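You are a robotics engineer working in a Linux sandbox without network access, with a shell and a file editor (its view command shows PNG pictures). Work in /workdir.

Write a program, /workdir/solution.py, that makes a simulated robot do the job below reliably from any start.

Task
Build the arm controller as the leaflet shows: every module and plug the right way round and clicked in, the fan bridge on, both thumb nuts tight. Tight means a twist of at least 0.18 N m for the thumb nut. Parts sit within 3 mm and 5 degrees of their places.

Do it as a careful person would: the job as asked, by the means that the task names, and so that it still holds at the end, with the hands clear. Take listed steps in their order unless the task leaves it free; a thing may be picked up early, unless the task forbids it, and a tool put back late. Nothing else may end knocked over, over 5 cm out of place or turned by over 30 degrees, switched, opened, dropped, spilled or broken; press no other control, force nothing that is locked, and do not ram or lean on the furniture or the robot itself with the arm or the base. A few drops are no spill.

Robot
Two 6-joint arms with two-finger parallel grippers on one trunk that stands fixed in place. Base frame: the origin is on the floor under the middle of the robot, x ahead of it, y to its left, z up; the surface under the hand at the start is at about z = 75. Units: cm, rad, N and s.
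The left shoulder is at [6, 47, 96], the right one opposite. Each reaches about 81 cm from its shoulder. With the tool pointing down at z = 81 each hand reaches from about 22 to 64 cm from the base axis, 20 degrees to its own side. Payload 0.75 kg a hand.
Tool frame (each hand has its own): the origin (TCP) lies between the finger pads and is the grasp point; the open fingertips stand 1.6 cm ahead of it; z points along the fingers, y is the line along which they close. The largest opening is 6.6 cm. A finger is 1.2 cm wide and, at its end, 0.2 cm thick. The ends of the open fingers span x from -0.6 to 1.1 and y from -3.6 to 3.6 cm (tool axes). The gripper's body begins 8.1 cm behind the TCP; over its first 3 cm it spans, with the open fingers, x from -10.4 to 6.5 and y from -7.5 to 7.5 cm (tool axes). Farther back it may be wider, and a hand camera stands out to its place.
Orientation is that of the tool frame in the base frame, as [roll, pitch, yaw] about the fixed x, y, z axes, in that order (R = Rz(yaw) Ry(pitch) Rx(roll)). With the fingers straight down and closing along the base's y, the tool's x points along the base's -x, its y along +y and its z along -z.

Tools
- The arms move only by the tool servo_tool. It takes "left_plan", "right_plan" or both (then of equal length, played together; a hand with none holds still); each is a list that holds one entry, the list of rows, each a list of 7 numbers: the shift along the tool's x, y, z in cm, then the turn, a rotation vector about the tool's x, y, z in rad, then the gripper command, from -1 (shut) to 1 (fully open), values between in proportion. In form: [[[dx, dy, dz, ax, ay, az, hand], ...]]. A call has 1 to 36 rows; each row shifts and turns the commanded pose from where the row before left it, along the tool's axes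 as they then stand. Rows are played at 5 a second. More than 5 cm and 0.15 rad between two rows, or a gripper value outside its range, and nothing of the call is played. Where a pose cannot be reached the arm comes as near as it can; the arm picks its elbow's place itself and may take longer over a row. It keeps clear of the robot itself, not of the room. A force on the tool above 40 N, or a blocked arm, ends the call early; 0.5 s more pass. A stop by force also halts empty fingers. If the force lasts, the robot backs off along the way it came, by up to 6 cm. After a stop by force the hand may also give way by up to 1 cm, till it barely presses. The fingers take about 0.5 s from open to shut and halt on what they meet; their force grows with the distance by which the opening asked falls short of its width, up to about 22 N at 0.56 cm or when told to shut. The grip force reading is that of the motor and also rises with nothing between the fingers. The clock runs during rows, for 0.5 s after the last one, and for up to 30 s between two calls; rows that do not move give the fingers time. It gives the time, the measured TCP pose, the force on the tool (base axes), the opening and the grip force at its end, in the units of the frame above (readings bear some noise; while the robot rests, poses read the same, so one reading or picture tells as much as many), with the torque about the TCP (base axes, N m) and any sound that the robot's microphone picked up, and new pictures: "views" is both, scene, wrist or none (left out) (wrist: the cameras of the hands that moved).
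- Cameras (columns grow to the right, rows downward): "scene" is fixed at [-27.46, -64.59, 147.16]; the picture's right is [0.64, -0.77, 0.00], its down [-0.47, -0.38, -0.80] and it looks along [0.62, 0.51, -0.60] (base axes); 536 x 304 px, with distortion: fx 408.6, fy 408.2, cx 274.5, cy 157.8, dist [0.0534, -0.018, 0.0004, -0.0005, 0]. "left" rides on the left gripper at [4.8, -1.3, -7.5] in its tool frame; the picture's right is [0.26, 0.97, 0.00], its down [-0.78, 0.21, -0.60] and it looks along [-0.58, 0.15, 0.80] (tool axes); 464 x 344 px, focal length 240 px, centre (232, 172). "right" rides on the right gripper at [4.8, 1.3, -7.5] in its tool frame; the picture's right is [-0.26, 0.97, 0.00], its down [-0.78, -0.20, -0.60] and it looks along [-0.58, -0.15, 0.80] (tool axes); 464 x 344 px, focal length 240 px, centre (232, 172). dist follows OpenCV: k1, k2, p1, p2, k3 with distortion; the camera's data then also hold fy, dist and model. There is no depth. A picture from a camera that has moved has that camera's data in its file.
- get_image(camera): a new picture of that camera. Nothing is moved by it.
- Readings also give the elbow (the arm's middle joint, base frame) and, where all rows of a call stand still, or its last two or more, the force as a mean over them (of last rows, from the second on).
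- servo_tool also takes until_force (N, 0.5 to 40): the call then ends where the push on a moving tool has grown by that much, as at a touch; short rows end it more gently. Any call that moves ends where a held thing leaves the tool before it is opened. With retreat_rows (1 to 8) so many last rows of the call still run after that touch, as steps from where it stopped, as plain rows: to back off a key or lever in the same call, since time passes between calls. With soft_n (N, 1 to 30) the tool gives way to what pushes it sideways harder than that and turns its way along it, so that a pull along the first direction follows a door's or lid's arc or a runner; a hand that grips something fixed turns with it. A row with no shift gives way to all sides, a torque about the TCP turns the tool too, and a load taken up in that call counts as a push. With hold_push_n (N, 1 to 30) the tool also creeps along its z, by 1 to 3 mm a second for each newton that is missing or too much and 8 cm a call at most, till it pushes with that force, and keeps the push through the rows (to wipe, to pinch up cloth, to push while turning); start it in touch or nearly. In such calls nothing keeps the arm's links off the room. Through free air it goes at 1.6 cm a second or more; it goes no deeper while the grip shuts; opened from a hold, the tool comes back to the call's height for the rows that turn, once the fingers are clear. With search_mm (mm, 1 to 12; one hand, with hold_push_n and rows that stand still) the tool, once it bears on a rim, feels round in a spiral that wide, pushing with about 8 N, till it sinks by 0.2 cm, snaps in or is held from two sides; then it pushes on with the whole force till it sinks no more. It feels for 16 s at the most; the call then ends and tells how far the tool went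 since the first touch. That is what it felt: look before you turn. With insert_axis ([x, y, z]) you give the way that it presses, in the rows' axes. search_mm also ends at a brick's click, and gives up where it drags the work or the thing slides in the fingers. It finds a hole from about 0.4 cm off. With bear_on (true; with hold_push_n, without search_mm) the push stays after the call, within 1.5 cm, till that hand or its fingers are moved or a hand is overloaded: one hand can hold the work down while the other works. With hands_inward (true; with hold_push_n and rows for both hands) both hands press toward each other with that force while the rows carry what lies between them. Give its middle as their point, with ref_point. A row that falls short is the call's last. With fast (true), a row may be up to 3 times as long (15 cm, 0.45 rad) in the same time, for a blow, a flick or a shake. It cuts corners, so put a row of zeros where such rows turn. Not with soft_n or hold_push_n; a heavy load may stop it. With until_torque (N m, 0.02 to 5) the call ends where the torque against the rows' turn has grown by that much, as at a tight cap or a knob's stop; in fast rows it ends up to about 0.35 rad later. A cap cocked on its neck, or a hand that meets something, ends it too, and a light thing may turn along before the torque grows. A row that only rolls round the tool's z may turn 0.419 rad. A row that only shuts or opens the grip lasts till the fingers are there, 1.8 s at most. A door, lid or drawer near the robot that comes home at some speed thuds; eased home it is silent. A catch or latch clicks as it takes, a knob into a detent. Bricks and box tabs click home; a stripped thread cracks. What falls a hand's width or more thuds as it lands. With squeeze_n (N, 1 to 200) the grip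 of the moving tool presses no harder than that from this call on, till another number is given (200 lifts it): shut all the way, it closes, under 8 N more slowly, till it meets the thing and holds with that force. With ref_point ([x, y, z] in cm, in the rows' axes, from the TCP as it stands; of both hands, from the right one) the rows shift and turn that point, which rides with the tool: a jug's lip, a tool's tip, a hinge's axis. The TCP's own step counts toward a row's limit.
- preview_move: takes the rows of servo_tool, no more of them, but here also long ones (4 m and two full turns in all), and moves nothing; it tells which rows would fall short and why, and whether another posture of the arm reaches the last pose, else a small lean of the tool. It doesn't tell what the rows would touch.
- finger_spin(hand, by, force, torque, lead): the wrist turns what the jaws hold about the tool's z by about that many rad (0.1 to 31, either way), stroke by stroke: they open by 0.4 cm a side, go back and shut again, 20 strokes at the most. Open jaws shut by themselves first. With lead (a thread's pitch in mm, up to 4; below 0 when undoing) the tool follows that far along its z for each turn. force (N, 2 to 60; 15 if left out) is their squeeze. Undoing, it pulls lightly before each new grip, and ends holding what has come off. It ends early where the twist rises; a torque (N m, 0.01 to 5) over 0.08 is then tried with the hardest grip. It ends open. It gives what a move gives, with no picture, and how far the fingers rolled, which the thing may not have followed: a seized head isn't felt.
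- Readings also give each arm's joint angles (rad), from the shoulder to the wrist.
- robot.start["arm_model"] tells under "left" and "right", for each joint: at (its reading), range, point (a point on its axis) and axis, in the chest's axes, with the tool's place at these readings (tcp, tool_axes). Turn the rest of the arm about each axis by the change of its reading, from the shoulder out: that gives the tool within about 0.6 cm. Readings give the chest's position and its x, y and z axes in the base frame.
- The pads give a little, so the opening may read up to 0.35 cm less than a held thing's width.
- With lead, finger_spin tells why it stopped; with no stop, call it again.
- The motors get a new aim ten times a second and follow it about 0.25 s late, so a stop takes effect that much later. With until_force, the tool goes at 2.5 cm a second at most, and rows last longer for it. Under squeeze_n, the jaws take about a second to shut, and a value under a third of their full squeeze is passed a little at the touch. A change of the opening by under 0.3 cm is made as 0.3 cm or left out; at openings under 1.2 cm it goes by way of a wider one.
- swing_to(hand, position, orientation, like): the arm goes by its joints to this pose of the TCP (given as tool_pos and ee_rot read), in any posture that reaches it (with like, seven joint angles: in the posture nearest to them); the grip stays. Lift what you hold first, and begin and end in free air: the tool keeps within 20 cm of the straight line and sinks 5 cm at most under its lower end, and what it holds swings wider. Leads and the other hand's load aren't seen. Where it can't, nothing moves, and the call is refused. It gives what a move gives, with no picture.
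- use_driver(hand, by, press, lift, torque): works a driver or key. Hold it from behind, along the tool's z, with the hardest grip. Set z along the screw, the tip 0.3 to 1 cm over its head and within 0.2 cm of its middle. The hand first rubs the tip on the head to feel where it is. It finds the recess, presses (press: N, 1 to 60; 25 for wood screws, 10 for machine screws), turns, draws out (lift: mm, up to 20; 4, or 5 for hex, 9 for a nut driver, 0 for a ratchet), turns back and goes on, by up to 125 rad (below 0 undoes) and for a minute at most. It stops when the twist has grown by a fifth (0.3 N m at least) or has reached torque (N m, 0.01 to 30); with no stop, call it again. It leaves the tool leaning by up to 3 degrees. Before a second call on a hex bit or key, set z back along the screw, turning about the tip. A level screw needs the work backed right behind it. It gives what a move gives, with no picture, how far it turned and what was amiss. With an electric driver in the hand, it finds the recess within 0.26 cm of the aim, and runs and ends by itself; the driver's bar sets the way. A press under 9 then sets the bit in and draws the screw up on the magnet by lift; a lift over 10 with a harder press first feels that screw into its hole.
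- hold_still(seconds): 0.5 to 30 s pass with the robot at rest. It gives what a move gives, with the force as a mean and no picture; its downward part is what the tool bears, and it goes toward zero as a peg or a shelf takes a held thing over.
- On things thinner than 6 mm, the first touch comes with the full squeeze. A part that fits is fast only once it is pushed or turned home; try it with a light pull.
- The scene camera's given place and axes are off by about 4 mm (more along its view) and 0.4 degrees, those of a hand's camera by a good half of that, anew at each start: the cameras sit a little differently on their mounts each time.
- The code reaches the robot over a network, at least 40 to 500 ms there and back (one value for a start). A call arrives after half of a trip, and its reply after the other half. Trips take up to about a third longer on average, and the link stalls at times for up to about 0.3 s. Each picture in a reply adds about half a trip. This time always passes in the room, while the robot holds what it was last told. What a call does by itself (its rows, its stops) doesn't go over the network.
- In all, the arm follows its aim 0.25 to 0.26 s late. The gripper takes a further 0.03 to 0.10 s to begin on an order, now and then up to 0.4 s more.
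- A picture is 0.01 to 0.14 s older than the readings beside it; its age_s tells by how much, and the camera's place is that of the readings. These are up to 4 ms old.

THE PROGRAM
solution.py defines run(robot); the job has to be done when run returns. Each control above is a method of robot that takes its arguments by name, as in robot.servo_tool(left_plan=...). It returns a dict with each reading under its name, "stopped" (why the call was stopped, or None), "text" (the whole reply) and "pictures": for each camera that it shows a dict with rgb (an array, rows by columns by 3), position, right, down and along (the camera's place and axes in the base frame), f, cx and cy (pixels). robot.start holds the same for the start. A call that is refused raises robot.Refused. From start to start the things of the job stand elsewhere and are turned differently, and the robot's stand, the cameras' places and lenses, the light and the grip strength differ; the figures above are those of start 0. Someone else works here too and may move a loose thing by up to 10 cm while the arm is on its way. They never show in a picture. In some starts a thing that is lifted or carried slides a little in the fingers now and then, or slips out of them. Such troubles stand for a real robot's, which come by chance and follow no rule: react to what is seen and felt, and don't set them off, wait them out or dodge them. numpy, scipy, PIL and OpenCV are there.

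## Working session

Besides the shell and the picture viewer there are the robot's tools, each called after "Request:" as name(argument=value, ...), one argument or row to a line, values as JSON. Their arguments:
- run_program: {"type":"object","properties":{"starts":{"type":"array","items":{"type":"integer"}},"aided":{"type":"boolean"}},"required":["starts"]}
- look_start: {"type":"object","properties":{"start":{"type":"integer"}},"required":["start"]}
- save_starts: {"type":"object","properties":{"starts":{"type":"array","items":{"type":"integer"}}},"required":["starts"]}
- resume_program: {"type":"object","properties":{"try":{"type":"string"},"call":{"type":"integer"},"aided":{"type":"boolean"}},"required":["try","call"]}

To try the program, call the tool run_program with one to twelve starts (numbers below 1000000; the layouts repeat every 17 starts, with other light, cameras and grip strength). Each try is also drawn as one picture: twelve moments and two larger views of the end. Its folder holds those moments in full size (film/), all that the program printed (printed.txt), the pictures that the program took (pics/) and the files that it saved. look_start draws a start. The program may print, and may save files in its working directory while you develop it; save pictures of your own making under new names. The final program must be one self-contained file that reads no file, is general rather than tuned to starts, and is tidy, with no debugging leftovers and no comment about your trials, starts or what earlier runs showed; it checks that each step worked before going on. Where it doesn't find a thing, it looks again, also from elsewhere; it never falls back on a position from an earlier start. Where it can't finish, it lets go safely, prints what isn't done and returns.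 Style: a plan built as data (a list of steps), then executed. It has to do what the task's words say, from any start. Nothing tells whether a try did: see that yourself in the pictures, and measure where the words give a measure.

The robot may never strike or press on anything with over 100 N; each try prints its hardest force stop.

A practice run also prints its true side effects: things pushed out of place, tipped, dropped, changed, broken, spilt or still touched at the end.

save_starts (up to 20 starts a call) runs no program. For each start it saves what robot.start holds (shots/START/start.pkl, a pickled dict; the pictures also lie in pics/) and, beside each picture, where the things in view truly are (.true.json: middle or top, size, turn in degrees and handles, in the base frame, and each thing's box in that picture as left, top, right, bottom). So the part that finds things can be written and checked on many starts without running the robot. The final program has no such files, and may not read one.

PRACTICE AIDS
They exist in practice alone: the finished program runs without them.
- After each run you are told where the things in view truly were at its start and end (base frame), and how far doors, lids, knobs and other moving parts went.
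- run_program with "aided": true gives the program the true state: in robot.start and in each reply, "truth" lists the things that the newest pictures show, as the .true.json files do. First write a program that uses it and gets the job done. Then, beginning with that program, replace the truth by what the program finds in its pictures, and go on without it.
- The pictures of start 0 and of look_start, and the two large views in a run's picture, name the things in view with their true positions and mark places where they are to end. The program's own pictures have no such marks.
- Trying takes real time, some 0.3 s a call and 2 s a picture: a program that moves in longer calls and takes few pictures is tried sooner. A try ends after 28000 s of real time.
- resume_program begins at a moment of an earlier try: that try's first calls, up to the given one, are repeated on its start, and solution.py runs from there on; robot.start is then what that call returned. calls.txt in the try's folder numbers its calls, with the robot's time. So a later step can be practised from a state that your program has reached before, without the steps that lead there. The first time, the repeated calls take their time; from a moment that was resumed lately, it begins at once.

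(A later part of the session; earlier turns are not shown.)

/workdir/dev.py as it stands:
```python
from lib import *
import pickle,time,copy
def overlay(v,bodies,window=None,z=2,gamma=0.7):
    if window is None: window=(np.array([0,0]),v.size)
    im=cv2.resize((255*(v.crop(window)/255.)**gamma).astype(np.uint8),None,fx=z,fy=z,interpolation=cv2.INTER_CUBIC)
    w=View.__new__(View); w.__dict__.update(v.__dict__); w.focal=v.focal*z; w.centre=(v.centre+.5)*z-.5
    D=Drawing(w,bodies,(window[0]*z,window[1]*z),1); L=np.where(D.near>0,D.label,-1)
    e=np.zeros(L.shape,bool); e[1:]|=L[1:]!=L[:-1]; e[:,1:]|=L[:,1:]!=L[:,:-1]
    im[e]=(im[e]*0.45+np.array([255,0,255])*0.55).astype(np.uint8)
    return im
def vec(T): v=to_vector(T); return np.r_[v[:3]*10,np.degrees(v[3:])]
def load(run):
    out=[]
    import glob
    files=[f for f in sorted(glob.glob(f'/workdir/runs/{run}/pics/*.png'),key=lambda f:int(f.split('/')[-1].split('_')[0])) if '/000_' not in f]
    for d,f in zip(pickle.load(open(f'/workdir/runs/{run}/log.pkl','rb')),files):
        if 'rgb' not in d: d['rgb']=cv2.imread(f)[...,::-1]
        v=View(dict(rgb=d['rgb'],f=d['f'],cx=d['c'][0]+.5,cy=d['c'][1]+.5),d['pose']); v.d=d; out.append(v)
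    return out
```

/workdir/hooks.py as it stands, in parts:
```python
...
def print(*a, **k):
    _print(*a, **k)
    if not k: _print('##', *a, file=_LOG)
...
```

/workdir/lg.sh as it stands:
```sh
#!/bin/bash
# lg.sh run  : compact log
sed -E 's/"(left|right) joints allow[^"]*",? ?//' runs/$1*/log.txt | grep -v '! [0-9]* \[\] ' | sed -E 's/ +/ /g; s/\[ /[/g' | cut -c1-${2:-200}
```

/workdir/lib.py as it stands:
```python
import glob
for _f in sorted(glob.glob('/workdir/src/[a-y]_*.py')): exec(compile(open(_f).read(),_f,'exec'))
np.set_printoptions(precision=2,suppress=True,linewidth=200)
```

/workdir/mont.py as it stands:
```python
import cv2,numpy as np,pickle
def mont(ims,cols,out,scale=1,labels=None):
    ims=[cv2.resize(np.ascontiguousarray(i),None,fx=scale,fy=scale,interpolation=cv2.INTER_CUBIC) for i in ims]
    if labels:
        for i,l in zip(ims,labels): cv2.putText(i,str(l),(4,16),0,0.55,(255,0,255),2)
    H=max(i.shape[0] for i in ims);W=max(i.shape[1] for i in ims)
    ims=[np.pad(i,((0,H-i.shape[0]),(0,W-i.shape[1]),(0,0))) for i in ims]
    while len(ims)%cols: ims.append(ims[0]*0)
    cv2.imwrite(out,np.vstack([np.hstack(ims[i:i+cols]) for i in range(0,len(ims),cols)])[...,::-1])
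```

Request:
run_program(
  starts=[6,105,23,40,0,1,3,5,7,8,9,12],
)

```text
start 6: the program ran to its end; ended at 1264 s after 841 calls; force stops 0; side effects: none; picture: runs/027_start6/film.png
truly, at the start (base frame, cm): fan bridge middle [43.2, 20.0, 76.2], turned -90.0 degrees; processor module middle [41.5, 38.0, 76.3], turned -90.0 degrees; regulator module middle [42.5, 6.0, 76.4], turned -90.0 degrees; relay middle [42.5, -1.0, 76.6], turned -90.0 degrees; driver module middle [35.0, 33.5, 76.5], turned -90.0 degrees; driver module middle [35.0, 40.5, 76.5], turned -90.0 degrees; driver module middle [28.5, 33.5, 76.5], turned -90.0 degrees; terminal plug middle [28.0, 6.5, 76.5], turned -90.0 degrees; terminal plug middle [28.0, -0.5, 76.5], turned -90.0 degrees; thumb nut middle [35.2, 6.5, 76.1], turned -90.0 degrees; thumb nut middle [35.2, -0.5, 76.1], turned -90.0 degrees; controller board middle [32.7, 20.0, 78.4], turned -90.0 degrees; antistatic work tray middle [35.5, 20.0, 75.5], turned -90.0 degrees; controller leaflet middle [39.5, -29.5, 88.3], turned -101.0 degrees; motor power cord middle [56.3, 39.2, 75.8]; table tennis ball middle [63.7, -3.0, 81.6], turned -90.0 degrees
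truly, at the end (base frame, cm): fan bridge middle [43.2, 20.0, 76.2], turned -90.0 degrees; regulator module middle [42.5, 6.0, 76.4], turned -90.0 degrees; relay middle [42.5, -1.0, 76.6], turned -90.0 degrees; driver module middle [28.5, 33.5, 76.5], turned -90.0 degrees; terminal plug middle [28.0, 6.5, 76.5], turned -90.0 degrees; terminal plug middle [28.1, -0.7, 76.5], turned -93.0 degrees; thumb nut middle [35.3, 6.4, 76.1], turned -86.0 degrees; thumb nut middle [38.5, 0.3, 76.7], turned -68.0 degrees; controller board middle [32.7, 20.0, 78.4], turned -90.0 degrees; antistatic work tray middle [35.5, 20.0, 75.5], turned -90.0 degrees; controller leaflet middle [39.5, -29.5, 88.3], turned -101.0 degrees; taped wire joint middle [59.1, 14.6, 75.5], turned -104.0 degrees; barrel power plug middle [57.0, 19.7, 76.1], turned -124.0 degrees; yellow link wire middle [63.1, 5.6, 75.5]; small plastic cup middle [63.7, -3.0, 77.4], turned -90.0 degrees; table tennis ball middle [63.7, -3.0, 81.6], turned -90.0 degrees
truly, parts that move: bench power switch turns from -10 (shut) to 10 (open) degrees: 10 at the start, 10 to 10 on the way, 10 at the end
setback 10 the thumb nut slipped out of the fingers
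cpu 144 looks 84

start 105: the program ran to its end; ended at 1205 s after 858 calls; force stops 0; side effects: none; picture: runs/027_start105/film.png
truly, at the start (base frame, cm): fan bridge middle [43.2, 5.0, 76.2], turned -90.0 degrees; processor module middle [41.5, 23.0, 76.3], turned -90.0 degrees; regulator module middle [42.5, -9.0, 76.4], turned -90.0 degrees; relay middle [42.5, -16.0, 76.6], turned -90.0 degrees; driver module middle [35.0, 18.5, 76.5], turned -90.0 degrees; driver module middle [35.0, 25.5, 76.5], turned -90.0 degrees; driver module middle [28.5, 18.5, 76.5], turned -90.0 degrees; terminal plug middle [28.0, -8.5, 76.5], turned -90.0 degrees; terminal plug middle [28.0, -15.5, 76.5], turned -90.0 degrees; thumb nut middle [35.2, -8.5, 76.1], turned -90.0 degrees; thumb nut middle [35.2, -15.5, 76.1], turned -90.0 degrees; controller board middle [32.7, 5.0, 78.4], turned -90.0 degrees; antistatic work tray middle [35.5, 5.0, 75.5], turned -90.0 degrees; motor power cord middle [56.3, 24.2, 75.8]; barrel power plug middle [57.0, 4.7, 76.1], turned -124.0 degrees; controller leaflet middle [43.9, -44.9, 88.3], turned -99.0 degrees
truly, at the end (base frame, cm): fan bridge middle [43.3, 5.0, 76.2], turned -90.0 degrees; processor module middle [41.5, 23.0, 76.3], turned -90.0 degrees; regulator module middle [42.6, -9.0, 76.4], turned -90.0 degrees; relay middle [42.6, -16.0, 76.6], turned -90.0 degrees; driver module middle [35.0, 18.5, 76.5], turned -90.0 degrees; driver module middle [35.0, 25.5, 76.5], turned -90.0 degrees; driver module middle [28.5, 18.5, 76.5], turned -90.0 degrees; terminal plug middle [29.1, -7.8, 76.5], turned -91.0 degrees; terminal plug middle [28.1, -15.5, 76.5], turned -90.0 degrees; thumb nut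 middle [35.3, -8.5, 76.1], turned -90.0 degrees; thumb nut middle [38.5, -16.8, 76.1], turned -88.0 degrees; controller board middle [32.8, 5.0, 78.4], turned -90.0 degrees; antistatic work tray middle [35.6, 5.0, 75.5], turned -90.0 degrees; barrel power plug middle [57.0, 4.7, 76.1], turned -124.0 degrees; taped wire joint middle [59.1, -0.4, 75.5], turned -104.0 degrees; barrel power jack middle [59.6, 2.9, 76.0], turned -124.0 degrees
truly, parts that move: bench power switch turns from -10 (shut) to 10 (open) degrees: 10 at the start, 10 to 10 on the way, 10 at the end
setback 0 the thumb nut no longer lies as it did
cpu 59 looks 90

start 23: the program ran to its end; ended at 651 s after 367 calls; force stops 0; side effects: none; picture: runs/027_start23/film.png
truly, at the start (base frame, cm): fan bridge middle [43.2, 20.0, 76.2], turned -90.0 degrees; processor module middle [41.5, 38.0, 76.3], turned -90.0 degrees; regulator module middle [42.5, 6.0, 76.4], turned -90.0 degrees; relay middle [42.5, -1.0, 76.6], turned -90.0 degrees; driver module middle [35.0, 33.5, 76.5], turned -90.0 degrees; driver module middle [35.0, 40.5, 76.5], turned -90.0 degrees; driver module middle [28.5, 33.5, 76.5], turned -90.0 degrees; terminal plug middle [28.0, 6.5, 76.5], turned -90.0 degrees; terminal plug middle [28.0, -0.5, 76.5], turned -90.0 degrees; thumb nut middle [35.2, 6.5, 76.1], turned -90.0 degrees; thumb nut middle [35.2, -0.5, 76.1], turned -90.0 degrees; controller board middle [32.7, 20.0, 78.4], turned -90.0 degrees; antistatic work tray middle [35.5, 20.0, 75.5], turned -90.0 degrees; controller leaflet middle [39.5, -29.5, 88.3], turned -101.0 degrees; table tennis ball middle [63.7, -3.0, 81.6], turned -90.0 degrees; small plastic cup middle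 [63.7, -3.0, 77.4], turned -90.0 degrees
truly, at the end (base frame, cm): fan bridge middle [43.4, 19.8, 76.2], turned -90.0 degrees; processor module middle [42.1, 38.4, 76.3], turned -100.0 degrees; regulator module middle [47.2, 10.3, 76.0], turned 91.0 degrees; relay middle [43.8, 3.6, 76.2], turned 94.0 degrees; driver module middle [29.3, 37.6, 76.5], turned -122.0 degrees; driver module middle [27.9, 42.4, 76.5], turned 17.0 degrees; driver module middle [34.0, 36.5, 76.3], turned -80.0 degrees; terminal plug middle [30.0, 1.9, 76.5], turned 108.0 degrees; terminal plug middle [29.4, -13.6, 76.1], turned 176.0 degrees; thumb nut middle [38.0, 3.9, 76.1], turned 176.0 degrees; thumb nut middle [34.9, -0.9, 76.1], turned -90.0 degrees; controller board middle [32.7, 20.0, 78.4], turned -90.0 degrees; antistatic work tray middle [35.5, 20.0, 75.5], turned -90.0 degrees; controller leaflet middle [39.5, -29.5, 88.3], turned -101.0 degrees; table tennis ball middle [63.7, -3.0, 81.6], turned -90.0 degrees; barrel power plug middle [57.0, 19.7, 76.1], turned -124.0 degrees
truly, parts that move: bench power switch turns from -10 (shut) to 10 (open) degrees: 10 at the start, 10 to 10 on the way, 10 at the end
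cpu 108 looks 65

start 40: the program ran to its end; ended at 676 s after 345 calls; force stops 0; side effects: wc driver c on the floor; picture: runs/027_start40/film.png
truly, at the start (base frame, cm): fan bridge middle [43.2, 20.0, 76.2], turned -90.0 degrees; processor module middle [41.5, 38.0, 76.3], turned -90.0 degrees; regulator module middle [42.5, 6.0, 76.4], turned -90.0 degrees; relay middle [42.5, -1.0, 76.6], turned -90.0 degrees; driver module middle [35.0, 33.5, 76.5], turned -90.0 degrees; driver module middle [35.0, 40.5, 76.5], turned -90.0 degrees; driver module middle [28.5, 33.5, 76.5], turned -90.0 degrees; terminal plug middle [28.0, 6.5, 76.5], turned -90.0 degrees; terminal plug middle [28.0, -0.5, 76.5], turned -90.0 degrees; thumb nut middle [35.2, 6.5, 76.1], turned -90.0 degrees; thumb nut middle [35.2, -0.5, 76.1], turned -90.0 degrees; controller board middle [32.7, 20.0, 78.4], turned -90.0 degrees; antistatic work tray middle [35.5, 20.0, 75.5], turned -90.0 degrees; controller leaflet middle [39.5, -29.5, 88.3], turned -101.0 degrees; motor power cord middle [56.3, 39.2, 75.8]; table tennis ball middle [63.7, -3.0, 81.6], turned -90.0 degrees
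truly, at the end (base frame, cm): fan bridge middle [43.0, 19.9, 76.2], turned -90.0 degrees; processor module middle [42.8, 36.1, 76.3], turned -107.0 degrees; regulator module middle [42.0, 4.1, 76.5], turned -65.0 degrees; relay middle [38.4, 2.5, 76.4], turned -59.0 degrees; driver module middle [32.2, 33.7, 76.3], turned 143.0 degrees; driver module middle [41.3, 39.3, 76.3], turned -70.0 degrees; terminal plug middle [28.0, 6.8, 76.5], turned -86.0 degrees; terminal plug middle [28.9, 4.1, 76.5], turned 88.0 degrees; thumb nut middle [35.3, 6.8, 76.1], turned -90.0 degrees; thumb nut middle [35.5, -0.6, 76.1], turned -89.0 degrees; controller board middle [32.7, 20.0, 78.4], turned -90.0 degrees; antistatic work tray middle [35.5, 20.0, 75.5], turned -90.0 degrees; controller leaflet middle [39.5, -29.5, 88.3], turned -101.0 degrees; barrel power plug middle [57.0, 19.7, 76.1], turned -124.0 degrees; taped wire joint middle [59.1, 14.6, 75.5], turned -104.0 degrees; table tennis ball middle [63.7, -3.0, 81.6], turned -90.0 degrees
truly, parts that move: bench power switch turns from -10 (shut) to 10 (open) degrees: 10 at the start, 10 to 10 on the way, 10 at the end
setback the fingers do not get down beside the terminal plug
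cpu 107 looks 62

start 0: the program crashed; ended at 88 s after 40 calls; force stops 0; side effects: wc cpu is still touched; wc cpu does not stay where it was left; picture: runs/027_start0/film.png
truly, at the start (base frame, cm): fan bridge middle [48.2, 5.0, 76.2], turned -90.0 degrees; processor module middle [46.5, 23.0, 76.3], turned -90.0 degrees; regulator module middle [47.5, -9.0, 76.4], turned -90.0 degrees; relay middle [47.5, -16.0, 76.6], turned -90.0 degrees; driver module middle [40.0, 18.5, 76.5], turned -90.0 degrees; driver module middle [40.0, 25.5, 76.5], turned -90.0 degrees; driver module middle [33.5, 18.5, 76.5], turned -90.0 degrees; terminal plug middle [33.0, -8.5, 76.5], turned -90.0 degrees; terminal plug middle [33.0, -15.5, 76.5], turned -90.0 degrees; thumb nut middle [40.2, -8.5, 76.1], turned -90.0 degrees; thumb nut middle [40.2, -15.5, 76.1], turned -90.0 degrees; controller board middle [37.7, 5.0, 78.4], turned -90.0 degrees; antistatic work tray middle [40.5, 5.0, 75.5], turned -90.0 degrees; barrel power plug middle [62.0, 4.7, 76.1], turned -124.0 degrees; motor power cord middle [61.3, 24.2, 75.8]; barrel power jack middle [64.6, 2.9, 76.0], turned -124.0 degrees
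truly, at the end (base frame, cm): fan bridge middle [48.2, 5.0, 76.2], turned -90.0 degrees; processor module middle [40.3, 8.5, 79.2], turned -90.0 degrees; regulator module middle [47.5, -9.0, 76.4], turned -90.0 degrees; relay middle [47.5, -16.0, 76.6], turned -90.0 degrees; driver module middle [40.0, 18.5, 76.5], turned -90.0 degrees; driver module middle [40.0, 25.5, 76.5], turned -90.0 degrees; driver module middle [33.5, 18.5, 76.5], turned -90.0 degrees; terminal plug middle [33.0, -8.5, 76.5], turned -90.0 degrees; terminal plug middle [33.0, -15.5, 76.5], turned -90.0 degrees; thumb nut middle [40.2, -8.5, 76.1], turned -90.0 degrees; thumb nut middle [40.2, -15.5, 76.1], turned -90.0 degrees; controller board middle [37.7, 5.0, 78.4], turned -90.0 degrees; antistatic work tray middle [40.5, 5.0, 75.5], turned -90.0 degrees; barrel power plug middle [62.0, 4.7, 76.1], turned -124.0 degrees; barrel power jack middle [64.6, 2.9, 76.0], turned -124.0 degrees; motor power cord middle [61.3, 24.2, 75.8]
cpu 25 looks 11
Traceback (most recent call last):
  File "solution.py", line 1586, in run
    try: _G.get('experiment', lambda robot: False)(robot) or _run(robot)
                                                             ~~~~^^^^^^^
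  File "solution.py", line 1526, in run
    while to_do and carry_out(bench, to_do[0][1], to_do[0][2:]):
                    ~~~~~~~~~^^^^^^^^^^^^^^^^^^^^^^^^^^^^^^^^^^
  File "solution.py", line 1545, in g
    r = f(*a, **k)
  File "solution.py", line 1516, in carry_out
    action(bench, *arguments)
    ~~~~~~^^^^^^^^^^^^^^^^^^^
  File "solution.py", line 1409, in plug_in
    enter(bench, arm, seat, SOCKET_DEPTH, [(0, -size_y / 2, 0), (0, size_y / 2, 0)])
    ~~~~~^^^^^^^^^^^^^^^^^^^^^^^^^^^^^^^^^^^^^^^^^^^^^^^^^^^^^^^^^^^^^^^^^^^^^^^^^^^
  File "solution.py", line 1351, in enter
    height = arm.ease(goal() @ shift(x=miss), apply(part.local, marks), gate, 0.3, guided=True)
  File "solution.py", line 1544, in g
    s = before(*a, **k) if before else None
        ~~~~~~^^^^^^^^^
TypeError: <lambda>() got an unexpected keyword argument 'guided'

start 1: the program crashed; ended at 86 s after 41 calls; force stops 0; side effects: wc cpu is still touched; wc cpu does not stay where it was left; picture: runs/027_start1/film.png
truly, at the start (base frame, cm): fan bridge middle [53.2, 10.0, 76.2], turned -90.0 degrees; processor module middle [51.5, 28.0, 76.3], turned -90.0 degrees; regulator module middle [52.5, -4.0, 76.4], turned -90.0 degrees; relay middle [52.5, -11.0, 76.6], turned -90.0 degrees; driver module middle [45.0, 23.5, 76.5], turned -90.0 degrees; driver module middle [45.0, 30.5, 76.5], turned -90.0 degrees; driver module middle [38.5, 23.5, 76.5], turned -90.0 degrees; terminal plug middle [38.0, -3.5, 76.5], turned -90.0 degrees; terminal plug middle [38.0, -10.5, 76.5], turned -90.0 degrees; thumb nut middle [45.2, -3.5, 76.1], turned -90.0 degrees; thumb nut middle [45.2, -10.5, 76.1], turned -90.0 degrees; controller board middle [42.7, 10.0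, 78.4], turned -90.0 degrees; antistatic work tray middle [45.5, 10.0, 75.5], turned -90.0 degrees; motor power cord middle [66.3, 29.2, 75.8]; barrel power plug middle [67.0, 9.7, 76.1], turned -124.0 degrees; barrel power jack middle [69.6, 7.9, 76.0], turned -124.0 degrees
truly, at the end (base frame, cm): fan bridge middle [53.2, 10.0, 76.2], turned -90.0 degrees; processor module middle [45.3, 13.6, 79.3], turned -90.0 degrees; regulator module middle [52.5, -4.0, 76.4], turned -90.0 degrees; relay middle [52.5, -11.0, 76.6], turned -90.0 degrees; driver module middle [45.0, 23.5, 76.5], turned -90.0 degrees; driver module middle [38.5, 23.5, 76.5], turned -90.0 degrees; terminal plug middle [38.0, -3.5, 76.5], turned -90.0 degrees; terminal plug middle [38.0, -10.5, 76.5], turned -90.0 degrees; thumb nut middle [45.2, -3.5, 76.1], turned -90.0 degrees; thumb nut middle [45.2, -10.5, 76.1], turned -90.0 degrees; controller board middle [42.7, 10.0, 78.4], turned -90.0 degrees; antistatic work tray middle [45.5, 10.0, 75.5], turned -90.0 degrees; barrel power plug middle [67.0, 9.7, 76.1], turned -124.0 degrees; barrel power jack middle [69.6, 7.9, 76.0], turned -124.0 degrees; motor power cord middle [66.3, 29.2, 75.8]; controller leaflet middle [50.0, -41.8, 88.3], turned -93.0 degrees
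cpu 31 looks 11
Traceback (most recent call last):
  File "solution.py", line 1586, in run
    try: _G.get('experiment', lambda robot: False)(robot) or _run(robot)
                                                             ~~~~^^^^^^^
  File "solution.py", line 1526, in run
    while to_do and carry_out(bench, to_do[0][1], to_do[0][2:]):
                    ~~~~~~~~~^^^^^^^^^^^^^^^^^^^^^^^^^^^^^^^^^^
  File "solution.py", line 1545, in g
    r = f(*a, **k)
  File "solution.py", line 1516, in carry_out
    action(bench, *arguments)
    ~~~~~~^^^^^^^^^^^^^^^^^^^
  File "solution.py", line 1409, in plug_in
    enter(bench, arm, seat, SOCKET_DEPTH, [(0, -size_y / 2, 0), (0, size_y / 2, 0)])
    ~~~~~^^^^^^^^^^^^^^^^^^^^^^^^^^^^^^^^^^^^^^^^^^^^^^^^^^^^^^^^^^^^^^^^^^^^^^^^^^^
  File "solution.py", line 1351, in enter
    height = arm.ease(goal() @ shift(x=miss), apply(part.local, marks), gate, 0.3, guided=True)
  File "solution.py", line 1544, in g
    s = before(*a, **k) if before else None
        ~~~~~~^^^^^^^^^
TypeError: <lambda>() got an unexpected keyword argument 'guided'

start 3: the program crashed; ended at 101 s after 48 calls; force stops 0; side effects: wc cpu is still touched; picture: runs/027_start3/film.png
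truly, at the start (base frame, cm): fan bridge middle [43.2, 5.0, 76.2], turned -90.0 degrees; processor module middle [41.5, 23.0, 76.3], turned -90.0 degrees; regulator module middle [42.5, -9.0, 76.4], turned -90.0 degrees; relay middle [42.5, -16.0, 76.6], turned -90.0 degrees; driver module middle [35.0, 18.5, 76.5], turned -90.0 degrees; driver module middle [35.0, 25.5, 76.5], turned -90.0 degrees; driver module middle [28.5, 18.5, 76.5], turned -90.0 degrees; terminal plug middle [28.0, -8.5, 76.5], turned -90.0 degrees; terminal plug middle [28.0, -15.5, 76.5], turned -90.0 degrees; thumb nut middle [35.2, -8.5, 76.1], turned -90.0 degrees; thumb nut middle [35.2, -15.5, 76.1], turned -90.0 degrees; controller leaflet middle [43.9, -44.9, 88.3], turned -99.0 degrees; controller board middle [32.7, 5.0, 78.4], turned -90.0 degrees; table tennis ball middle [63.7, -18.0, 81.6], turned -90.0 degrees; antistatic work tray middle [35.5, 5.0, 75.5], turned -90.0 degrees; small plastic cup middle [63.7, -18.0, 77.4], turned -90.0 degrees
truly, at the end (base frame, cm): fan bridge middle [43.2, 5.0, 76.2], turned -90.0 degrees; processor module middle [35.4, 8.6, 79.3], turned -90.0 degrees; regulator module middle [42.5, -9.0, 76.4], turned -90.0 degrees; relay middle [42.5, -16.0, 76.6], turned -90.0 degrees; driver module middle [35.0, 18.5, 76.5], turned -90.0 degrees; driver module middle [28.5, 18.5, 76.5], turned -90.0 degrees; terminal plug middle [28.0, -8.5, 76.5], turned -90.0 degrees; terminal plug middle [28.0, -15.5, 76.5], turned -90.0 degrees; thumb nut middle [35.2, -8.5, 76.1], turned -90.0 degrees; thumb nut middle [35.2, -15.5, 76.1], turned -90.0 degrees; controller board middle [32.7, 5.0, 78.4], turned -90.0 degrees; antistatic work tray middle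 [35.5, 5.0, 75.5], turned -90.0 degrees; barrel power plug middle [57.0, 4.7, 76.1], turned -124.0 degrees; barrel power jack middle [59.6, 2.9, 76.0], turned -124.0 degrees; taped wire joint middle [59.1, -0.4, 75.5], turned -104.0 degrees; motor power cord middle [56.3, 24.2, 75.8]
truly, parts that move: bench power switch turns from -10 (shut) to 10 (open) degrees: 10 at the start, 10 to 10 on the way, 10 at the end
cpu 34 looks 14
Traceback (most recent call last):
  File "solution.py", line 1586, in run
    try: _G.get('experiment', lambda robot: False)(robot) or _run(robot)
                                                             ~~~~^^^^^^^
  File "solution.py", line 1526, in run
    while to_do and carry_out(bench, to_do[0][1], to_do[0][2:]):
                    ~~~~~~~~~^^^^^^^^^^^^^^^^^^^^^^^^^^^^^^^^^^
  File "solution.py", line 1545, in g
    r = f(*a, **k)
  File "solution.py", line 1516, in carry_out
    action(bench, *arguments)
    ~~~~~~^^^^^^^^^^^^^^^^^^^
  File "solution.py", line 1409, in plug_in
    enter(bench, arm, seat, SOCKET_DEPTH, [(0, -size_y / 2, 0), (0, size_y / 2, 0)])
    ~~~~~^^^^^^^^^^^^^^^^^^^^^^^^^^^^^^^^^^^^^^^^^^^^^^^^^^^^^^^^^^^^^^^^^^^^^^^^^^^
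  File "solution.py", line 1351, in enter
    height = arm.ease(goal() @ shift(x=miss), apply(part.local, marks), gate, 0.3, guided=True)
  File "solution.py", line 1544, in g
    s = before(*a, **k) if before else None
        ~~~~~~^^^^^^^^^
TypeError: <lambda>() got an unexpected keyword argument 'guided'

start 5: the program crashed; ended at 95 s after 38 calls; force stops 0; side effects: wc cpu is still touched; picture: runs/027_start5/film.png
truly, at the start (base frame, cm): fan bridge middle [38.2, 10.0, 76.2], turned -90.0 degrees; processor module middle [36.5, 28.0, 76.3], turned -90.0 degrees; regulator module middle [37.5, -4.0, 76.4], turned -90.0 degrees; relay middle [37.5, -11.0, 76.6], turned -90.0 degrees; driver module middle [30.0, 23.5, 76.5], turned -90.0 degrees; driver module middle [30.0, 30.5, 76.5], turned -90.0 degrees; driver module middle [23.5, 23.5, 76.5], turned -90.0 degrees; terminal plug middle [23.0, -3.5, 76.5], turned -90.0 degrees; terminal plug middle [23.0, -10.5, 76.5], turned -90.0 degrees; thumb nut middle [30.2, -3.5, 76.1], turned -90.0 degrees; thumb nut middle [30.2, -10.5, 76.1], turned -90.0 degrees; controller board middle [27.7, 10.0, 78.4], turned -90.0 degrees; antistatic work tray middle [30.5, 10.0, 75.5], turned -90.0 degrees; table tennis ball middle [58.7, -13.0, 81.6], turned -90.0 degrees; taped wire joint middle [54.1, 4.6, 75.5], turned -104.0 degrees; small plastic cup middle [58.7, -13.0, 77.4], turned -90.0 degrees
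truly, at the end (base frame, cm): fan bridge middle [38.2, 10.0, 76.2], turned -90.0 degrees; processor module middle [30.4, 13.6, 79.2], turned -90.0 degrees; regulator module middle [37.5, -4.0, 76.4], turned -90.0 degrees; relay middle [37.5, -11.0, 76.6], turned -90.0 degrees; driver module middle [30.0, 23.5, 76.5], turned -90.0 degrees; driver module middle [30.0, 30.5, 76.5], turned -90.0 degrees; driver module middle [23.5, 23.5, 76.5], turned -90.0 degrees; terminal plug middle [23.0, -3.5, 76.5], turned -90.0 degrees; terminal plug middle [23.0, -10.5, 76.5], turned -90.0 degrees; thumb nut middle [30.2, -3.5, 76.1], turned -90.0 degrees; thumb nut middle [30.2, -10.5, 76.1], turned -90.0 degrees; controller board middle [27.7, 10.0, 78.4], turned -90.0 degrees; antistatic work tray middle [30.5, 10.0, 75.5], turned -90.0 degrees; barrel power jack middle [54.6, 7.9, 76.0], turned -124.0 degrees; taped wire joint middle [54.1, 4.6, 75.5], turned -104.0 degrees; motor power cord middle [51.3, 29.2, 75.8]
cpu 37 looks 11
Traceback (most recent call last):
  File "solution.py", line 1586, in run
    try: _G.get('experiment', lambda robot: False)(robot) or _run(robot)
                                                             ~~~~^^^^^^^
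  File "solution.py", line 1526, in run
    while to_do and carry_out(bench, to_do[0][1], to_do[0][2:]):
                    ~~~~~~~~~^^^^^^^^^^^^^^^^^^^^^^^^^^^^^^^^^^
  File "solution.py", line 1545, in g
    r = f(*a, **k)
  File "solution.py", line 1516, in carry_out
    action(bench, *arguments)
    ~~~~~~^^^^^^^^^^^^^^^^^^^
  File "solution.py", line 1409, in plug_in
    enter(bench, arm, seat, SOCKET_DEPTH, [(0, -size_y / 2, 0), (0, size_y / 2, 0)])
    ~~~~~^^^^^^^^^^^^^^^^^^^^^^^^^^^^^^^^^^^^^^^^^^^^^^^^^^^^^^^^^^^^^^^^^^^^^^^^^^^
  File "solution.py", line 1351, in enter
    height = arm.ease(goal() @ shift(x=miss), apply(part.local, marks), gate, 0.3, guided=True)
  File "solution.py", line 1544, in g
    s = before(*a, **k) if before else None
        ~~~~~~^^^^^^^^^
TypeError: <lambda>() got an unexpected keyword argument 'guided'

start 7: the program crashed; ended at 84 s after 38 calls; force stops 0; side effects: wc cpu is still touched; picture: runs/027_start7/film.png
truly, at the start (base frame, cm): fan bridge middle [43.2, 15.0, 76.2], turned -90.0 degrees; processor module middle [41.5, 33.0, 76.3], turned -90.0 degrees; regulator module middle [42.5, 1.0, 76.4], turned -90.0 degrees; relay middle [42.5, -6.0, 76.6], turned -90.0 degrees; driver module middle [35.0, 28.5, 76.5], turned -90.0 degrees; driver module middle [35.0, 35.5, 76.5], turned -90.0 degrees; driver module middle [28.5, 28.5, 76.5], turned -90.0 degrees; terminal plug middle [28.0, 1.5, 76.5], turned -90.0 degrees; terminal plug middle [28.0, -5.5, 76.5], turned -90.0 degrees; thumb nut middle [35.2, 1.5, 76.1], turned -90.0 degrees; thumb nut middle [35.2, -5.5, 76.1], turned -90.0 degrees; controller board middle [32.7, 15.0, 78.4], turned -90.0 degrees; antistatic work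 tray middle [35.5, 15.0, 75.5], turned -90.0 degrees; controller leaflet middle [43.4, -34.2, 88.3], turned -102.0 degrees; table tennis ball middle [63.7, -8.0, 81.6], turned -90.0 degrees; small plastic cup middle [63.7, -8.0, 77.4], turned -90.0 degrees
truly, at the end (base frame, cm): fan bridge middle [43.2, 15.0, 76.2], turned -90.0 degrees; processor module middle [35.3, 18.7, 79.0], turned -91.0 degrees; regulator module middle [42.5, 1.0, 76.4], turned -90.0 degrees; relay middle [42.5, -6.0, 76.6], turned -90.0 degrees; driver module middle [35.0, 28.5, 76.5], turned -90.0 degrees; driver module middle [35.0, 35.5, 76.5], turned -90.0 degrees; driver module middle [28.5, 28.5, 76.5], turned -90.0 degrees; terminal plug middle [28.0, 1.5, 76.5], turned -90.0 degrees; terminal plug middle [28.0, -5.5, 76.5], turned -90.0 degrees; thumb nut middle [35.2, 1.5, 76.1], turned -90.0 degrees; thumb nut middle [35.2, -5.5, 76.1], turned -90.0 degrees; controller board middle [32.7, 15.0, 78.4], turned -90.0 degrees; antistatic work tray middle [35.5, 15.0, 75.5], turned -90.0 degrees; barrel power plug middle [57.0, 14.7, 76.1], turned -124.0 degrees; barrel power jack middle [59.6, 12.9, 76.0], turned -124.0 degrees; motor power cord middle [56.3, 34.2, 75.8]
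cpu 30 looks 11
Traceback (most recent call last):
  File "solution.py", line 1586, in run
    try: _G.get('experiment', lambda robot: False)(robot) or _run(robot)
                                                             ~~~~^^^^^^^
  File "solution.py", line 1526, in run
    while to_do and carry_out(bench, to_do[0][1], to_do[0][2:]):
                    ~~~~~~~~~^^^^^^^^^^^^^^^^^^^^^^^^^^^^^^^^^^
  File "solution.py", line 1545, in g
    r = f(*a, **k)
  File "solution.py", line 1516, in carry_out
    action(bench, *arguments)
    ~~~~~~^^^^^^^^^^^^^^^^^^^
  File "solution.py", line 1409, in plug_in
    enter(bench, arm, seat, SOCKET_DEPTH, [(0, -size_y / 2, 0), (0, size_y / 2, 0)])
    ~~~~~^^^^^^^^^^^^^^^^^^^^^^^^^^^^^^^^^^^^^^^^^^^^^^^^^^^^^^^^^^^^^^^^^^^^^^^^^^^
  File "solution.py", line 1351, in enter
    height = arm.ease(goal() @ shift(x=miss), apply(part.local, marks), gate, 0.3, guided=True)
  File "solution.py", line 1544, in g
    s = before(*a, **k) if before else None
        ~~~~~~^^^^^^^^^
TypeError: <lambda>() got an unexpected keyword argument 'guided'

start 8: the program crashed; ended at 90 s after 43 calls; force stops 0; side effects: wc cpu is still touched; picture: runs/027_start8/film.png
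truly, at the start (base frame, cm): fan bridge middle [48.2, 10.0, 76.2], turned -90.0 degrees; processor module middle [46.5, 28.0, 76.3], turned -90.0 degrees; regulator module middle [47.5, -4.0, 76.4], turned -90.0 degrees; relay middle [47.5, -11.0, 76.6], turned -90.0 degrees; driver module middle [40.0, 23.5, 76.5], turned -90.0 degrees; driver module middle [40.0, 30.5, 76.5], turned -90.0 degrees; driver module middle [33.5, 23.5, 76.5], turned -90.0 degrees; terminal plug middle [33.0, -3.5, 76.5], turned -90.0 degrees; terminal plug middle [33.0, -10.5, 76.5], turned -90.0 degrees; thumb nut middle [40.2, -3.5, 76.1], turned -90.0 degrees; thumb nut middle [40.2, -10.5, 76.1], turned -90.0 degrees; controller board middle [37.7, 10.0, 78.4], turned -90.0 degrees; antistatic work tray middle [40.5, 10.0, 75.5], turned -90.0 degrees; controller leaflet middle [45.5, -40.5, 88.3], turned -97.0 degrees
truly, at the end (base frame, cm): fan bridge middle [48.2, 10.0, 76.2], turned -90.0 degrees; processor module middle [40.2, 13.6, 79.1], turned -90.0 degrees; regulator module middle [47.5, -4.0, 76.4], turned -90.0 degrees; relay middle [47.5, -11.0, 76.6], turned -90.0 degrees; driver module middle [40.0, 23.5, 76.5], turned -90.0 degrees; driver module middle [40.0, 30.5, 76.5], turned -90.0 degrees; driver module middle [33.5, 23.5, 76.5], turned -90.0 degrees; terminal plug middle [33.0, -3.5, 76.5], turned -90.0 degrees; terminal plug middle [33.0, -10.5, 76.5], turned -90.0 degrees; thumb nut middle [40.2, -3.5, 76.1], turned -90.0 degrees; thumb nut middle [40.2, -10.5, 76.1], turned -90.0 degrees; controller board middle [37.7, 10.0, 78.4], turned -90.0 degrees; antistatic work tray middle [40.5, 10.0, 75.5], turned -90.0 degrees; barrel power plug middle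 [62.0, 9.7, 76.1], turned -124.0 degrees; barrel power jack middle [64.6, 7.9, 76.0], turned -124.0 degrees; motor power cord middle [61.3, 29.2, 75.8]
cpu 36 looks 12
Traceback (most recent call last):
  File "solution.py", line 1586, in run
    try: _G.get('experiment', lambda robot: False)(robot) or _run(robot)
                                                             ~~~~^^^^^^^
  File "solution.py", line 1526, in run
    while to_do and carry_out(bench, to_do[0][1], to_do[0][2:]):
                    ~~~~~~~~~^^^^^^^^^^^^^^^^^^^^^^^^^^^^^^^^^^
  File "solution.py", line 1545, in g
    r = f(*a, **k)
  File "solution.py", line 1516, in carry_out
    action(bench, *arguments)
    ~~~~~~^^^^^^^^^^^^^^^^^^^
  File "solution.py", line 1409, in plug_in
    enter(bench, arm, seat, SOCKET_DEPTH, [(0, -size_y / 2, 0), (0, size_y / 2, 0)])
    ~~~~~^^^^^^^^^^^^^^^^^^^^^^^^^^^^^^^^^^^^^^^^^^^^^^^^^^^^^^^^^^^^^^^^^^^^^^^^^^^
  File "solution.py", line 1351, in enter
    height = arm.ease(goal() @ shift(x=miss), apply(part.local, marks), gate, 0.3, guided=True)
  File "solution.py", line 1544, in g
    s = before(*a, **k) if before else None
        ~~~~~~^^^^^^^^^
TypeError: <lambda>() got an unexpected keyword argument 'guided'

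start 9: the program crashed; ended at 82 s after 42 calls; force stops 0; side effects: wc cpu is still touched; picture: runs/027_start9/film.png
truly, at the start (base frame, cm): fan bridge middle [43.2, 10.0, 76.2], turned -90.0 degrees; processor module middle [41.5, 28.0, 76.3], turned -90.0 degrees; regulator module middle [42.5, -4.0, 76.4], turned -90.0 degrees; relay middle [42.5, -11.0, 76.6], turned -90.0 degrees; driver module middle [35.0, 23.5, 76.5], turned -90.0 degrees; driver module middle [35.0, 30.5, 76.5], turned -90.0 degrees; driver module middle [28.5, 23.5, 76.5], turned -90.0 degrees; terminal plug middle [28.0, -3.5, 76.5], turned -90.0 degrees; terminal plug middle [28.0, -10.5, 76.5], turned -90.0 degrees; thumb nut middle [35.2, -3.5, 76.1], turned -90.0 degrees; thumb nut middle [35.2, -10.5, 76.1], turned -90.0 degrees; controller board middle [32.7, 10.0, 78.4], turned -90.0 degrees; antistatic work tray middle [35.5, 10.0, 75.5], turned -90.0 degrees; table tennis ball middle [63.7, -13.0, 81.6], turned -90.0 degrees; controller leaflet middle [43.4, -39.2, 88.3], turned -102.0 degrees; motor power cord middle [56.3, 29.2, 75.8]
truly, at the end (base frame, cm): fan bridge middle [43.2, 10.0, 76.2], turned -90.0 degrees; processor module middle [35.2, 13.6, 79.2], turned -90.0 degrees; regulator module middle [42.5, -4.0, 76.4], turned -90.0 degrees; relay middle [42.5, -11.0, 76.6], turned -90.0 degrees; terminal plug middle [28.0, -3.5, 76.5], turned -90.0 degrees; terminal plug middle [28.0, -10.5, 76.5], turned -90.0 degrees; thumb nut middle [35.2, -3.5, 76.1], turned -90.0 degrees; thumb nut middle [35.2, -10.5, 76.1], turned -90.0 degrees; controller board middle [32.7, 10.0, 78.4], turned -90.0 degrees; antistatic work tray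 middle [35.5, 10.0, 75.5], turned -90.0 degrees; barrel power plug middle [57.0, 9.7, 76.1], turned -124.0 degrees; barrel power jack middle [59.6, 7.9, 76.0], turned -124.0 degrees; taped wire joint middle [59.1, 4.6, 75.5], turned -104.0 degrees; motor power cord middle [56.3, 29.2, 75.8]; controller leaflet middle [43.4, -39.2, 88.3], turned -102.0 degrees; white return wire middle [63.8, -2.3, 75.4]
truly, parts that move: bench power switch turns from -10 (shut) to 10 (open) degrees: 10 at the start, 10 to 10 on the way, 10 at the end
cpu 31 looks 12
Traceback (most recent call last):
  File "solution.py", line 1586, in run
    try: _G.get('experiment', lambda robot: False)(robot) or _run(robot)
                                                             ~~~~^^^^^^^
  File "solution.py", line 1526, in run
    while to_do and carry_out(bench, to_do[0][1], to_do[0][2:]):
                    ~~~~~~~~~^^^^^^^^^^^^^^^^^^^^^^^^^^^^^^^^^^
  File "solution.py", line 1545, in g
    r = f(*a, **k)
  File "solution.py", line 1516, in carry_out
    action(bench, *arguments)
    ~~~~~~^^^^^^^^^^^^^^^^^^^
  File "solution.py", line 1409, in plug_in
    enter(bench, arm, seat, SOCKET_DEPTH, [(0, -size_y / 2, 0), (0, size_y / 2, 0)])
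    ~~~~~^^^^^^^^^^^^^^^^^^^^^^^^^^^^^^^^^^^^^^^^^^^^^^^^^^^^^^^^^^^^^^^^^^^^^^^^^^^
  File "solution.py", line 1351, in enter
    height = arm.ease(goal() @ shift(x=miss), apply(part.local, marks), gate, 0.3, guided=True)
  File "solution.py", line 1544, in g
    s = before(*a, **k) if before else None
        ~~~~~~^^^^^^^^^
TypeError: <lambda>() got an unexpected keyword argument 'guided'

start 12: the program crashed; ended at 123 s after 54 calls; force stops 0; side effects: wc cpu is still touched; picture: runs/027_start12/film.png
truly, at the start (base frame, cm): fan bridge middle [53.2, 5.0, 76.2], turned -90.0 degrees; processor module middle [51.5, 23.0, 76.3], turned -90.0 degrees; regulator module middle [52.5, -9.0, 76.4], turned -90.0 degrees; relay middle [52.5, -16.0, 76.6], turned -90.0 degrees; driver module middle [45.0, 18.5, 76.5], turned -90.0 degrees; driver module middle [45.0, 25.5, 76.5], turned -90.0 degrees; driver module middle [38.5, 18.5, 76.5], turned -90.0 degrees; terminal plug middle [38.0, -8.5, 76.5], turned -90.0 degrees; terminal plug middle [38.0, -15.5, 76.5], turned -90.0 degrees; thumb nut middle [45.2, -8.5, 76.1], turned -90.0 degrees; thumb nut middle [45.2, -15.5, 76.1], turned -90.0 degrees; controller board middle [42.7, 5.0, 78.4], turned -90.0 degrees; antistatic work tray middle [45.5, 5.0, 75.5], turned -90.0 degrees; motor power cord middle [66.3, 24.2, 75.8]; barrel power plug middle [67.0, 4.7, 76.1], turned -124.0 degrees; barrel power jack middle [69.6, 2.9, 76.0], turned -124.0 degrees
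truly, at the end (base frame, cm): fan bridge middle [53.2, 5.0, 76.2], turned -90.0 degrees; processor module middle [45.3, 8.5, 78.8], turned -90.0 degrees; regulator module middle [52.5, -9.0, 76.4], turned -90.0 degrees; relay middle [52.5, -16.0, 76.6], turned -90.0 degrees; driver module middle [45.0, 18.5, 76.5], turned -90.0 degrees; driver module middle [45.0, 25.5, 76.5], turned -90.0 degrees; driver module middle [38.5, 18.5, 76.5], turned -90.0 degrees; terminal plug middle [38.0, -8.5, 76.5], turned -90.0 degrees; terminal plug middle [38.0, -15.5, 76.5], turned -90.0 degrees; thumb nut middle [45.2, -8.5, 76.1], turned -90.0 degrees; thumb nut middle [45.2, -15.5, 76.1], turned -90.0 degrees; controller board middle [42.7, 5.0, 78.4], turned -90.0 degrees; antistatic work tray middle [45.5, 5.0, 75.5], turned -90.0 degrees; controller leaflet middle [53.5, -44.2, 88.3], turned -102.0 degrees; yellow link wire middle [73.1, -9.4, 75.5]; stepper motor middle [79.8, -4.5, 76.2], turned -70.0 degrees
truly, parts that move: bench power switch turns from -10 (shut) to 10 (open) degrees: 10 at the start, 10 to 10 on the way, 10 at the end
cpu 33 looks 14
Traceback (most recent call last):
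  File "solution.py", line 1586, in run
    try: _G.get('experiment', lambda robot: False)(robot) or _run(robot)
                                                             ~~~~^^^^^^^
  File "solution.py", line 1526, in run
    while to_do and carry_out(bench, to_do[0][1], to_do[0][2:]):
                    ~~~~~~~~~^^^^^^^^^^^^^^^^^^^^^^^^^^^^^^^^^^
  File "solution.py", line 1545, in g
    r = f(*a, **k)
  File "solution.py", line 1516, in carry_out
    action(bench, *arguments)
    ~~~~~~^^^^^^^^^^^^^^^^^^^
  File "solution.py", line 1409, in plug_in
    enter(bench, arm, seat, SOCKET_DEPTH, [(0, -size_y / 2, 0), (0, size_y / 2, 0)])
    ~~~~~^^^^^^^^^^^^^^^^^^^^^^^^^^^^^^^^^^^^^^^^^^^^^^^^^^^^^^^^^^^^^^^^^^^^^^^^^^^
  File "solution.py", line 1351, in enter
    height = arm.ease(goal() @ shift(x=miss), apply(part.local, marks), gate, 0.3, guided=True)
  File "solution.py", line 1544, in g
    s = before(*a, **k) if before else None
        ~~~~~~^^^^^^^^^
TypeError: <lambda>() got an unexpected keyword argument 'guided'
```

```bash
cd /workdir; export OMP_NUM_THREADS=1; python3 - <<'EOF'
import re,numpy as np
for s in (6,105,23,40):
    t=open(f'runs/027_start{s}/log.txt').read()
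    w=[(int(a),float(b)) for a,b in re.findall(r'withdraw (\d+) steps worst ([\d.]+)',t)]
    w=np.array(w); print(s,'picks',t.count('holds'),'withdraw steps',w[:,0].mean().round(1),w[:,0].max(),'worst',np.median(w[:,1]),w[:,1].max(),'slid',t.count('SLID'),'left tool',t.count('left the tool'))
EOF
./lg.sh 027_start6 | grep -E "firm|DEEP|pick|!|##" | sed -E 's/ at .*//' | cut -c1-120 | awk '/^pick/{n=$2 $3; next} {print n, $0}' | grep -n . | sed -n '1,200p' | awk 'NR%2==1 || /!|##|SLID/' | head -40
```

```text
6 picks 18 withdraw steps 6.1 11.0 worst 2.7 5.0 slid 2 left tool 1
105 picks 19 withdraw steps 6.7 10.0 worst 2.95 4.4 slid 0 left tool 0
23 picks 11 withdraw steps 4.0 5.0 worst 2.4 5.4 slid 0 left tool 0
40 picks 10 withdraw steps 3.8 5.0 worst 2.4000000000000004 4.3 slid 0 left tool 0
1:thumbnut  firm 0.30 [0.1 -0. -0. 0. 0. -0.1] loose 0.32 [0.2 -0. -0.3 0.2 1.9 -0.2] 
3:terminalplug  firm 0.84 [0.2 -0. 0.3 0. -0.1 -0.2] loose 0.85 [-0.3 -0.2 1.4 0.2 -0.1 -0.3] 
5:terminalplug DEEP
7:thumbnut  firm 0.61 [-0.4 -0.1 0.1 -0.1 0.2 -0.2] loose 0.64 [-0.7 -0.2 0.7 -0. 1.9 -0.3] 
9:terminalplug  firm 0.83 [0.3 -0.1 0.2 -0. 0.1 -0.1] loose 0.83 [0.2 -0.2 0.5 -0.1 0.4 -0.1] 
11:thumbnut  firm 0.68 [-1.1 -0.2 -0.3 0. 0.1 0. ] loose 0.72 [-0.9 -0.3 -0.6 0. 2.2 0. ] 
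13:terminalplug  firm 0.87 [0.3 -0.1 0.2 0.1 0. -0.4] loose 0.87 [0. -0.2 0.9 0.2 0.3 -0.5] 
15:thumbnut  firm 0.59 [-0.7 -0.1 0.1 0. 0.3 -0.3] loose 0.65 [-0.8 -0.2 0.7 0.2 2.9 -0.5] 
17:terminalplug  firm 0.82 [-0.3 -0.1 0. 0. 0.1 -0.4] loose 0.82 [-0.5 -0.1 0.4 0. 0.3 -0.5] 
19:thumbnut  firm 0.52 [-0.3 0.3 0.1 0.2 0.2 0. ] loose 0.66 [-0.2 0.3 0.3 0.1 4.4 -0.2] SLID
21:terminalplug  firm 0.91 [-0.2 -0.1 0. 0.1 0.1 -0.5] loose 0.90 [-0.4 -0.1 0.3 0.1 0.3 -0.5] 
23:terminalplug DEEP
24:thumbnut  ! 449 ['stopped in row 6 (right hand): the held thing left the tool; the commanded pose is now the measured one'] F [1.
25:thumbnut ## setback 10 the thumb nut slipped out of the fingers
26:thumbnut  ! 450 ['right hand out of reach, approached as far as the arm can: row 16 (row 16: the arm is stretched; short by 0.5 c
27:terminalplug  firm 0.92 [-0.1 -0.1 -0. 0.1 0.1 -0.3] loose 0.91 [-0.2 -0.1 0.1 0.1 0.3 -0.3] 
29:thumbnut  firm 0.67 [-0.3 0.2 -0.2 0. -0. -0.3] loose 0.69 [0.2 0.1 -1. -0. 0.6 -0.5] 
31:terminalplug  firm 0.90 [0.1 -0.1 0. 0.1 0.1 -0.8] loose 0.90 [-0. -0.1 0.3 0.2 0.4 -0.9] 
33:terminalplug DEEP
35:thumbnut  firm 0.45 [-0.7 0.1 -0.2 0. 0.2 0.1] loose 0.58 [-0.1 0.1 -0.5 -0.1 4.5 -0.1] SLID
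37:terminalplug  firm 0.92 [0.1 -0.2 0. -0. 0.1 -0.1] loose 0.92 [-0.1 -0.2 0.3 -0. 0.5 0. ] 
39:thumbnut  firm 0.62 [0.1 0.3 -0.1 -0.1 -0.1 0.1] loose 0.61 [0.1 0.3 -0.3 -0.2 -1.9 0.3] 
41:terminalplug  firm 0.92 [0.7 -0.1 0.1 0.2 -0. -1. ] loose 0.92 [0.8 -0.1 -0.1 0.4 0.5 -1.1] 
```

```bash
cd /workdir && export OMP_NUM_THREADS=1; for s in 23 40 6; do echo $s; ./lg.sh 027_start$s | grep -A1 -E "DROPPED|setback" | grep -E "DROPPED|look" | awk '/DROPPED/{printf "%s%s:",$2,$3; next}{printf "%s ",$2}'; echo; done; ./lg.sh 027_start6 | grep -A6 "setback" | cut -c1-100; python3 - <<'EOF'
from dev import *
from mont import mont
V=load('027_start23'); W=load('027_start40')
mont([overlay(v,[],(np.array([0,0]),np.array([464,230])),1,0.8) for v in V[-3:]+W[-3:]],3,'v/a.png',1.0,list('abcdef'))
EOF
```

```text
23
processor:9 regulator:14 relay:19 reddriver:24 yellowdriver:29 whitedriver:34 terminalplug:39 terminalplug:44 fanbridge:49 thumbnut:54 thumbnut:59 
40
processor:9 regulator:14 relay:19 reddriver:24 yellowdriver:29 whitedriver:34 terminalplug:39 fanbridge:46 thumbnut:51 thumbnut:56 
6

## setback 10 the thumb nut slipped out of the fingers
 ! 450 ['right hand out of reach, approached as far as the arm can: row 16 (row 16: the arm is stret
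 look 53 right board 0.71 [-0. 1.1 -0.2 -0.2 -0.1 -0.1] sd [0.5 0.5 0.6]
 look 54 right board 0.66 [0.2 -0.1 -0.1 -0.1 0. 0. ] sd [0.5 0.5 0.6]
 look 55 right board 0.00 [0. 0. 0. 0. 0. 0.] sd [1. 1. 0.7]
pick terminal plug right yaw 90 tilt 0.24 at [28.19 -0.89 75.43] call 455
 look 56 right board 0.66 [0.3 -0.3 0.2 -0. 0. 0.1] sd [0.4 0.4 0.5]
```

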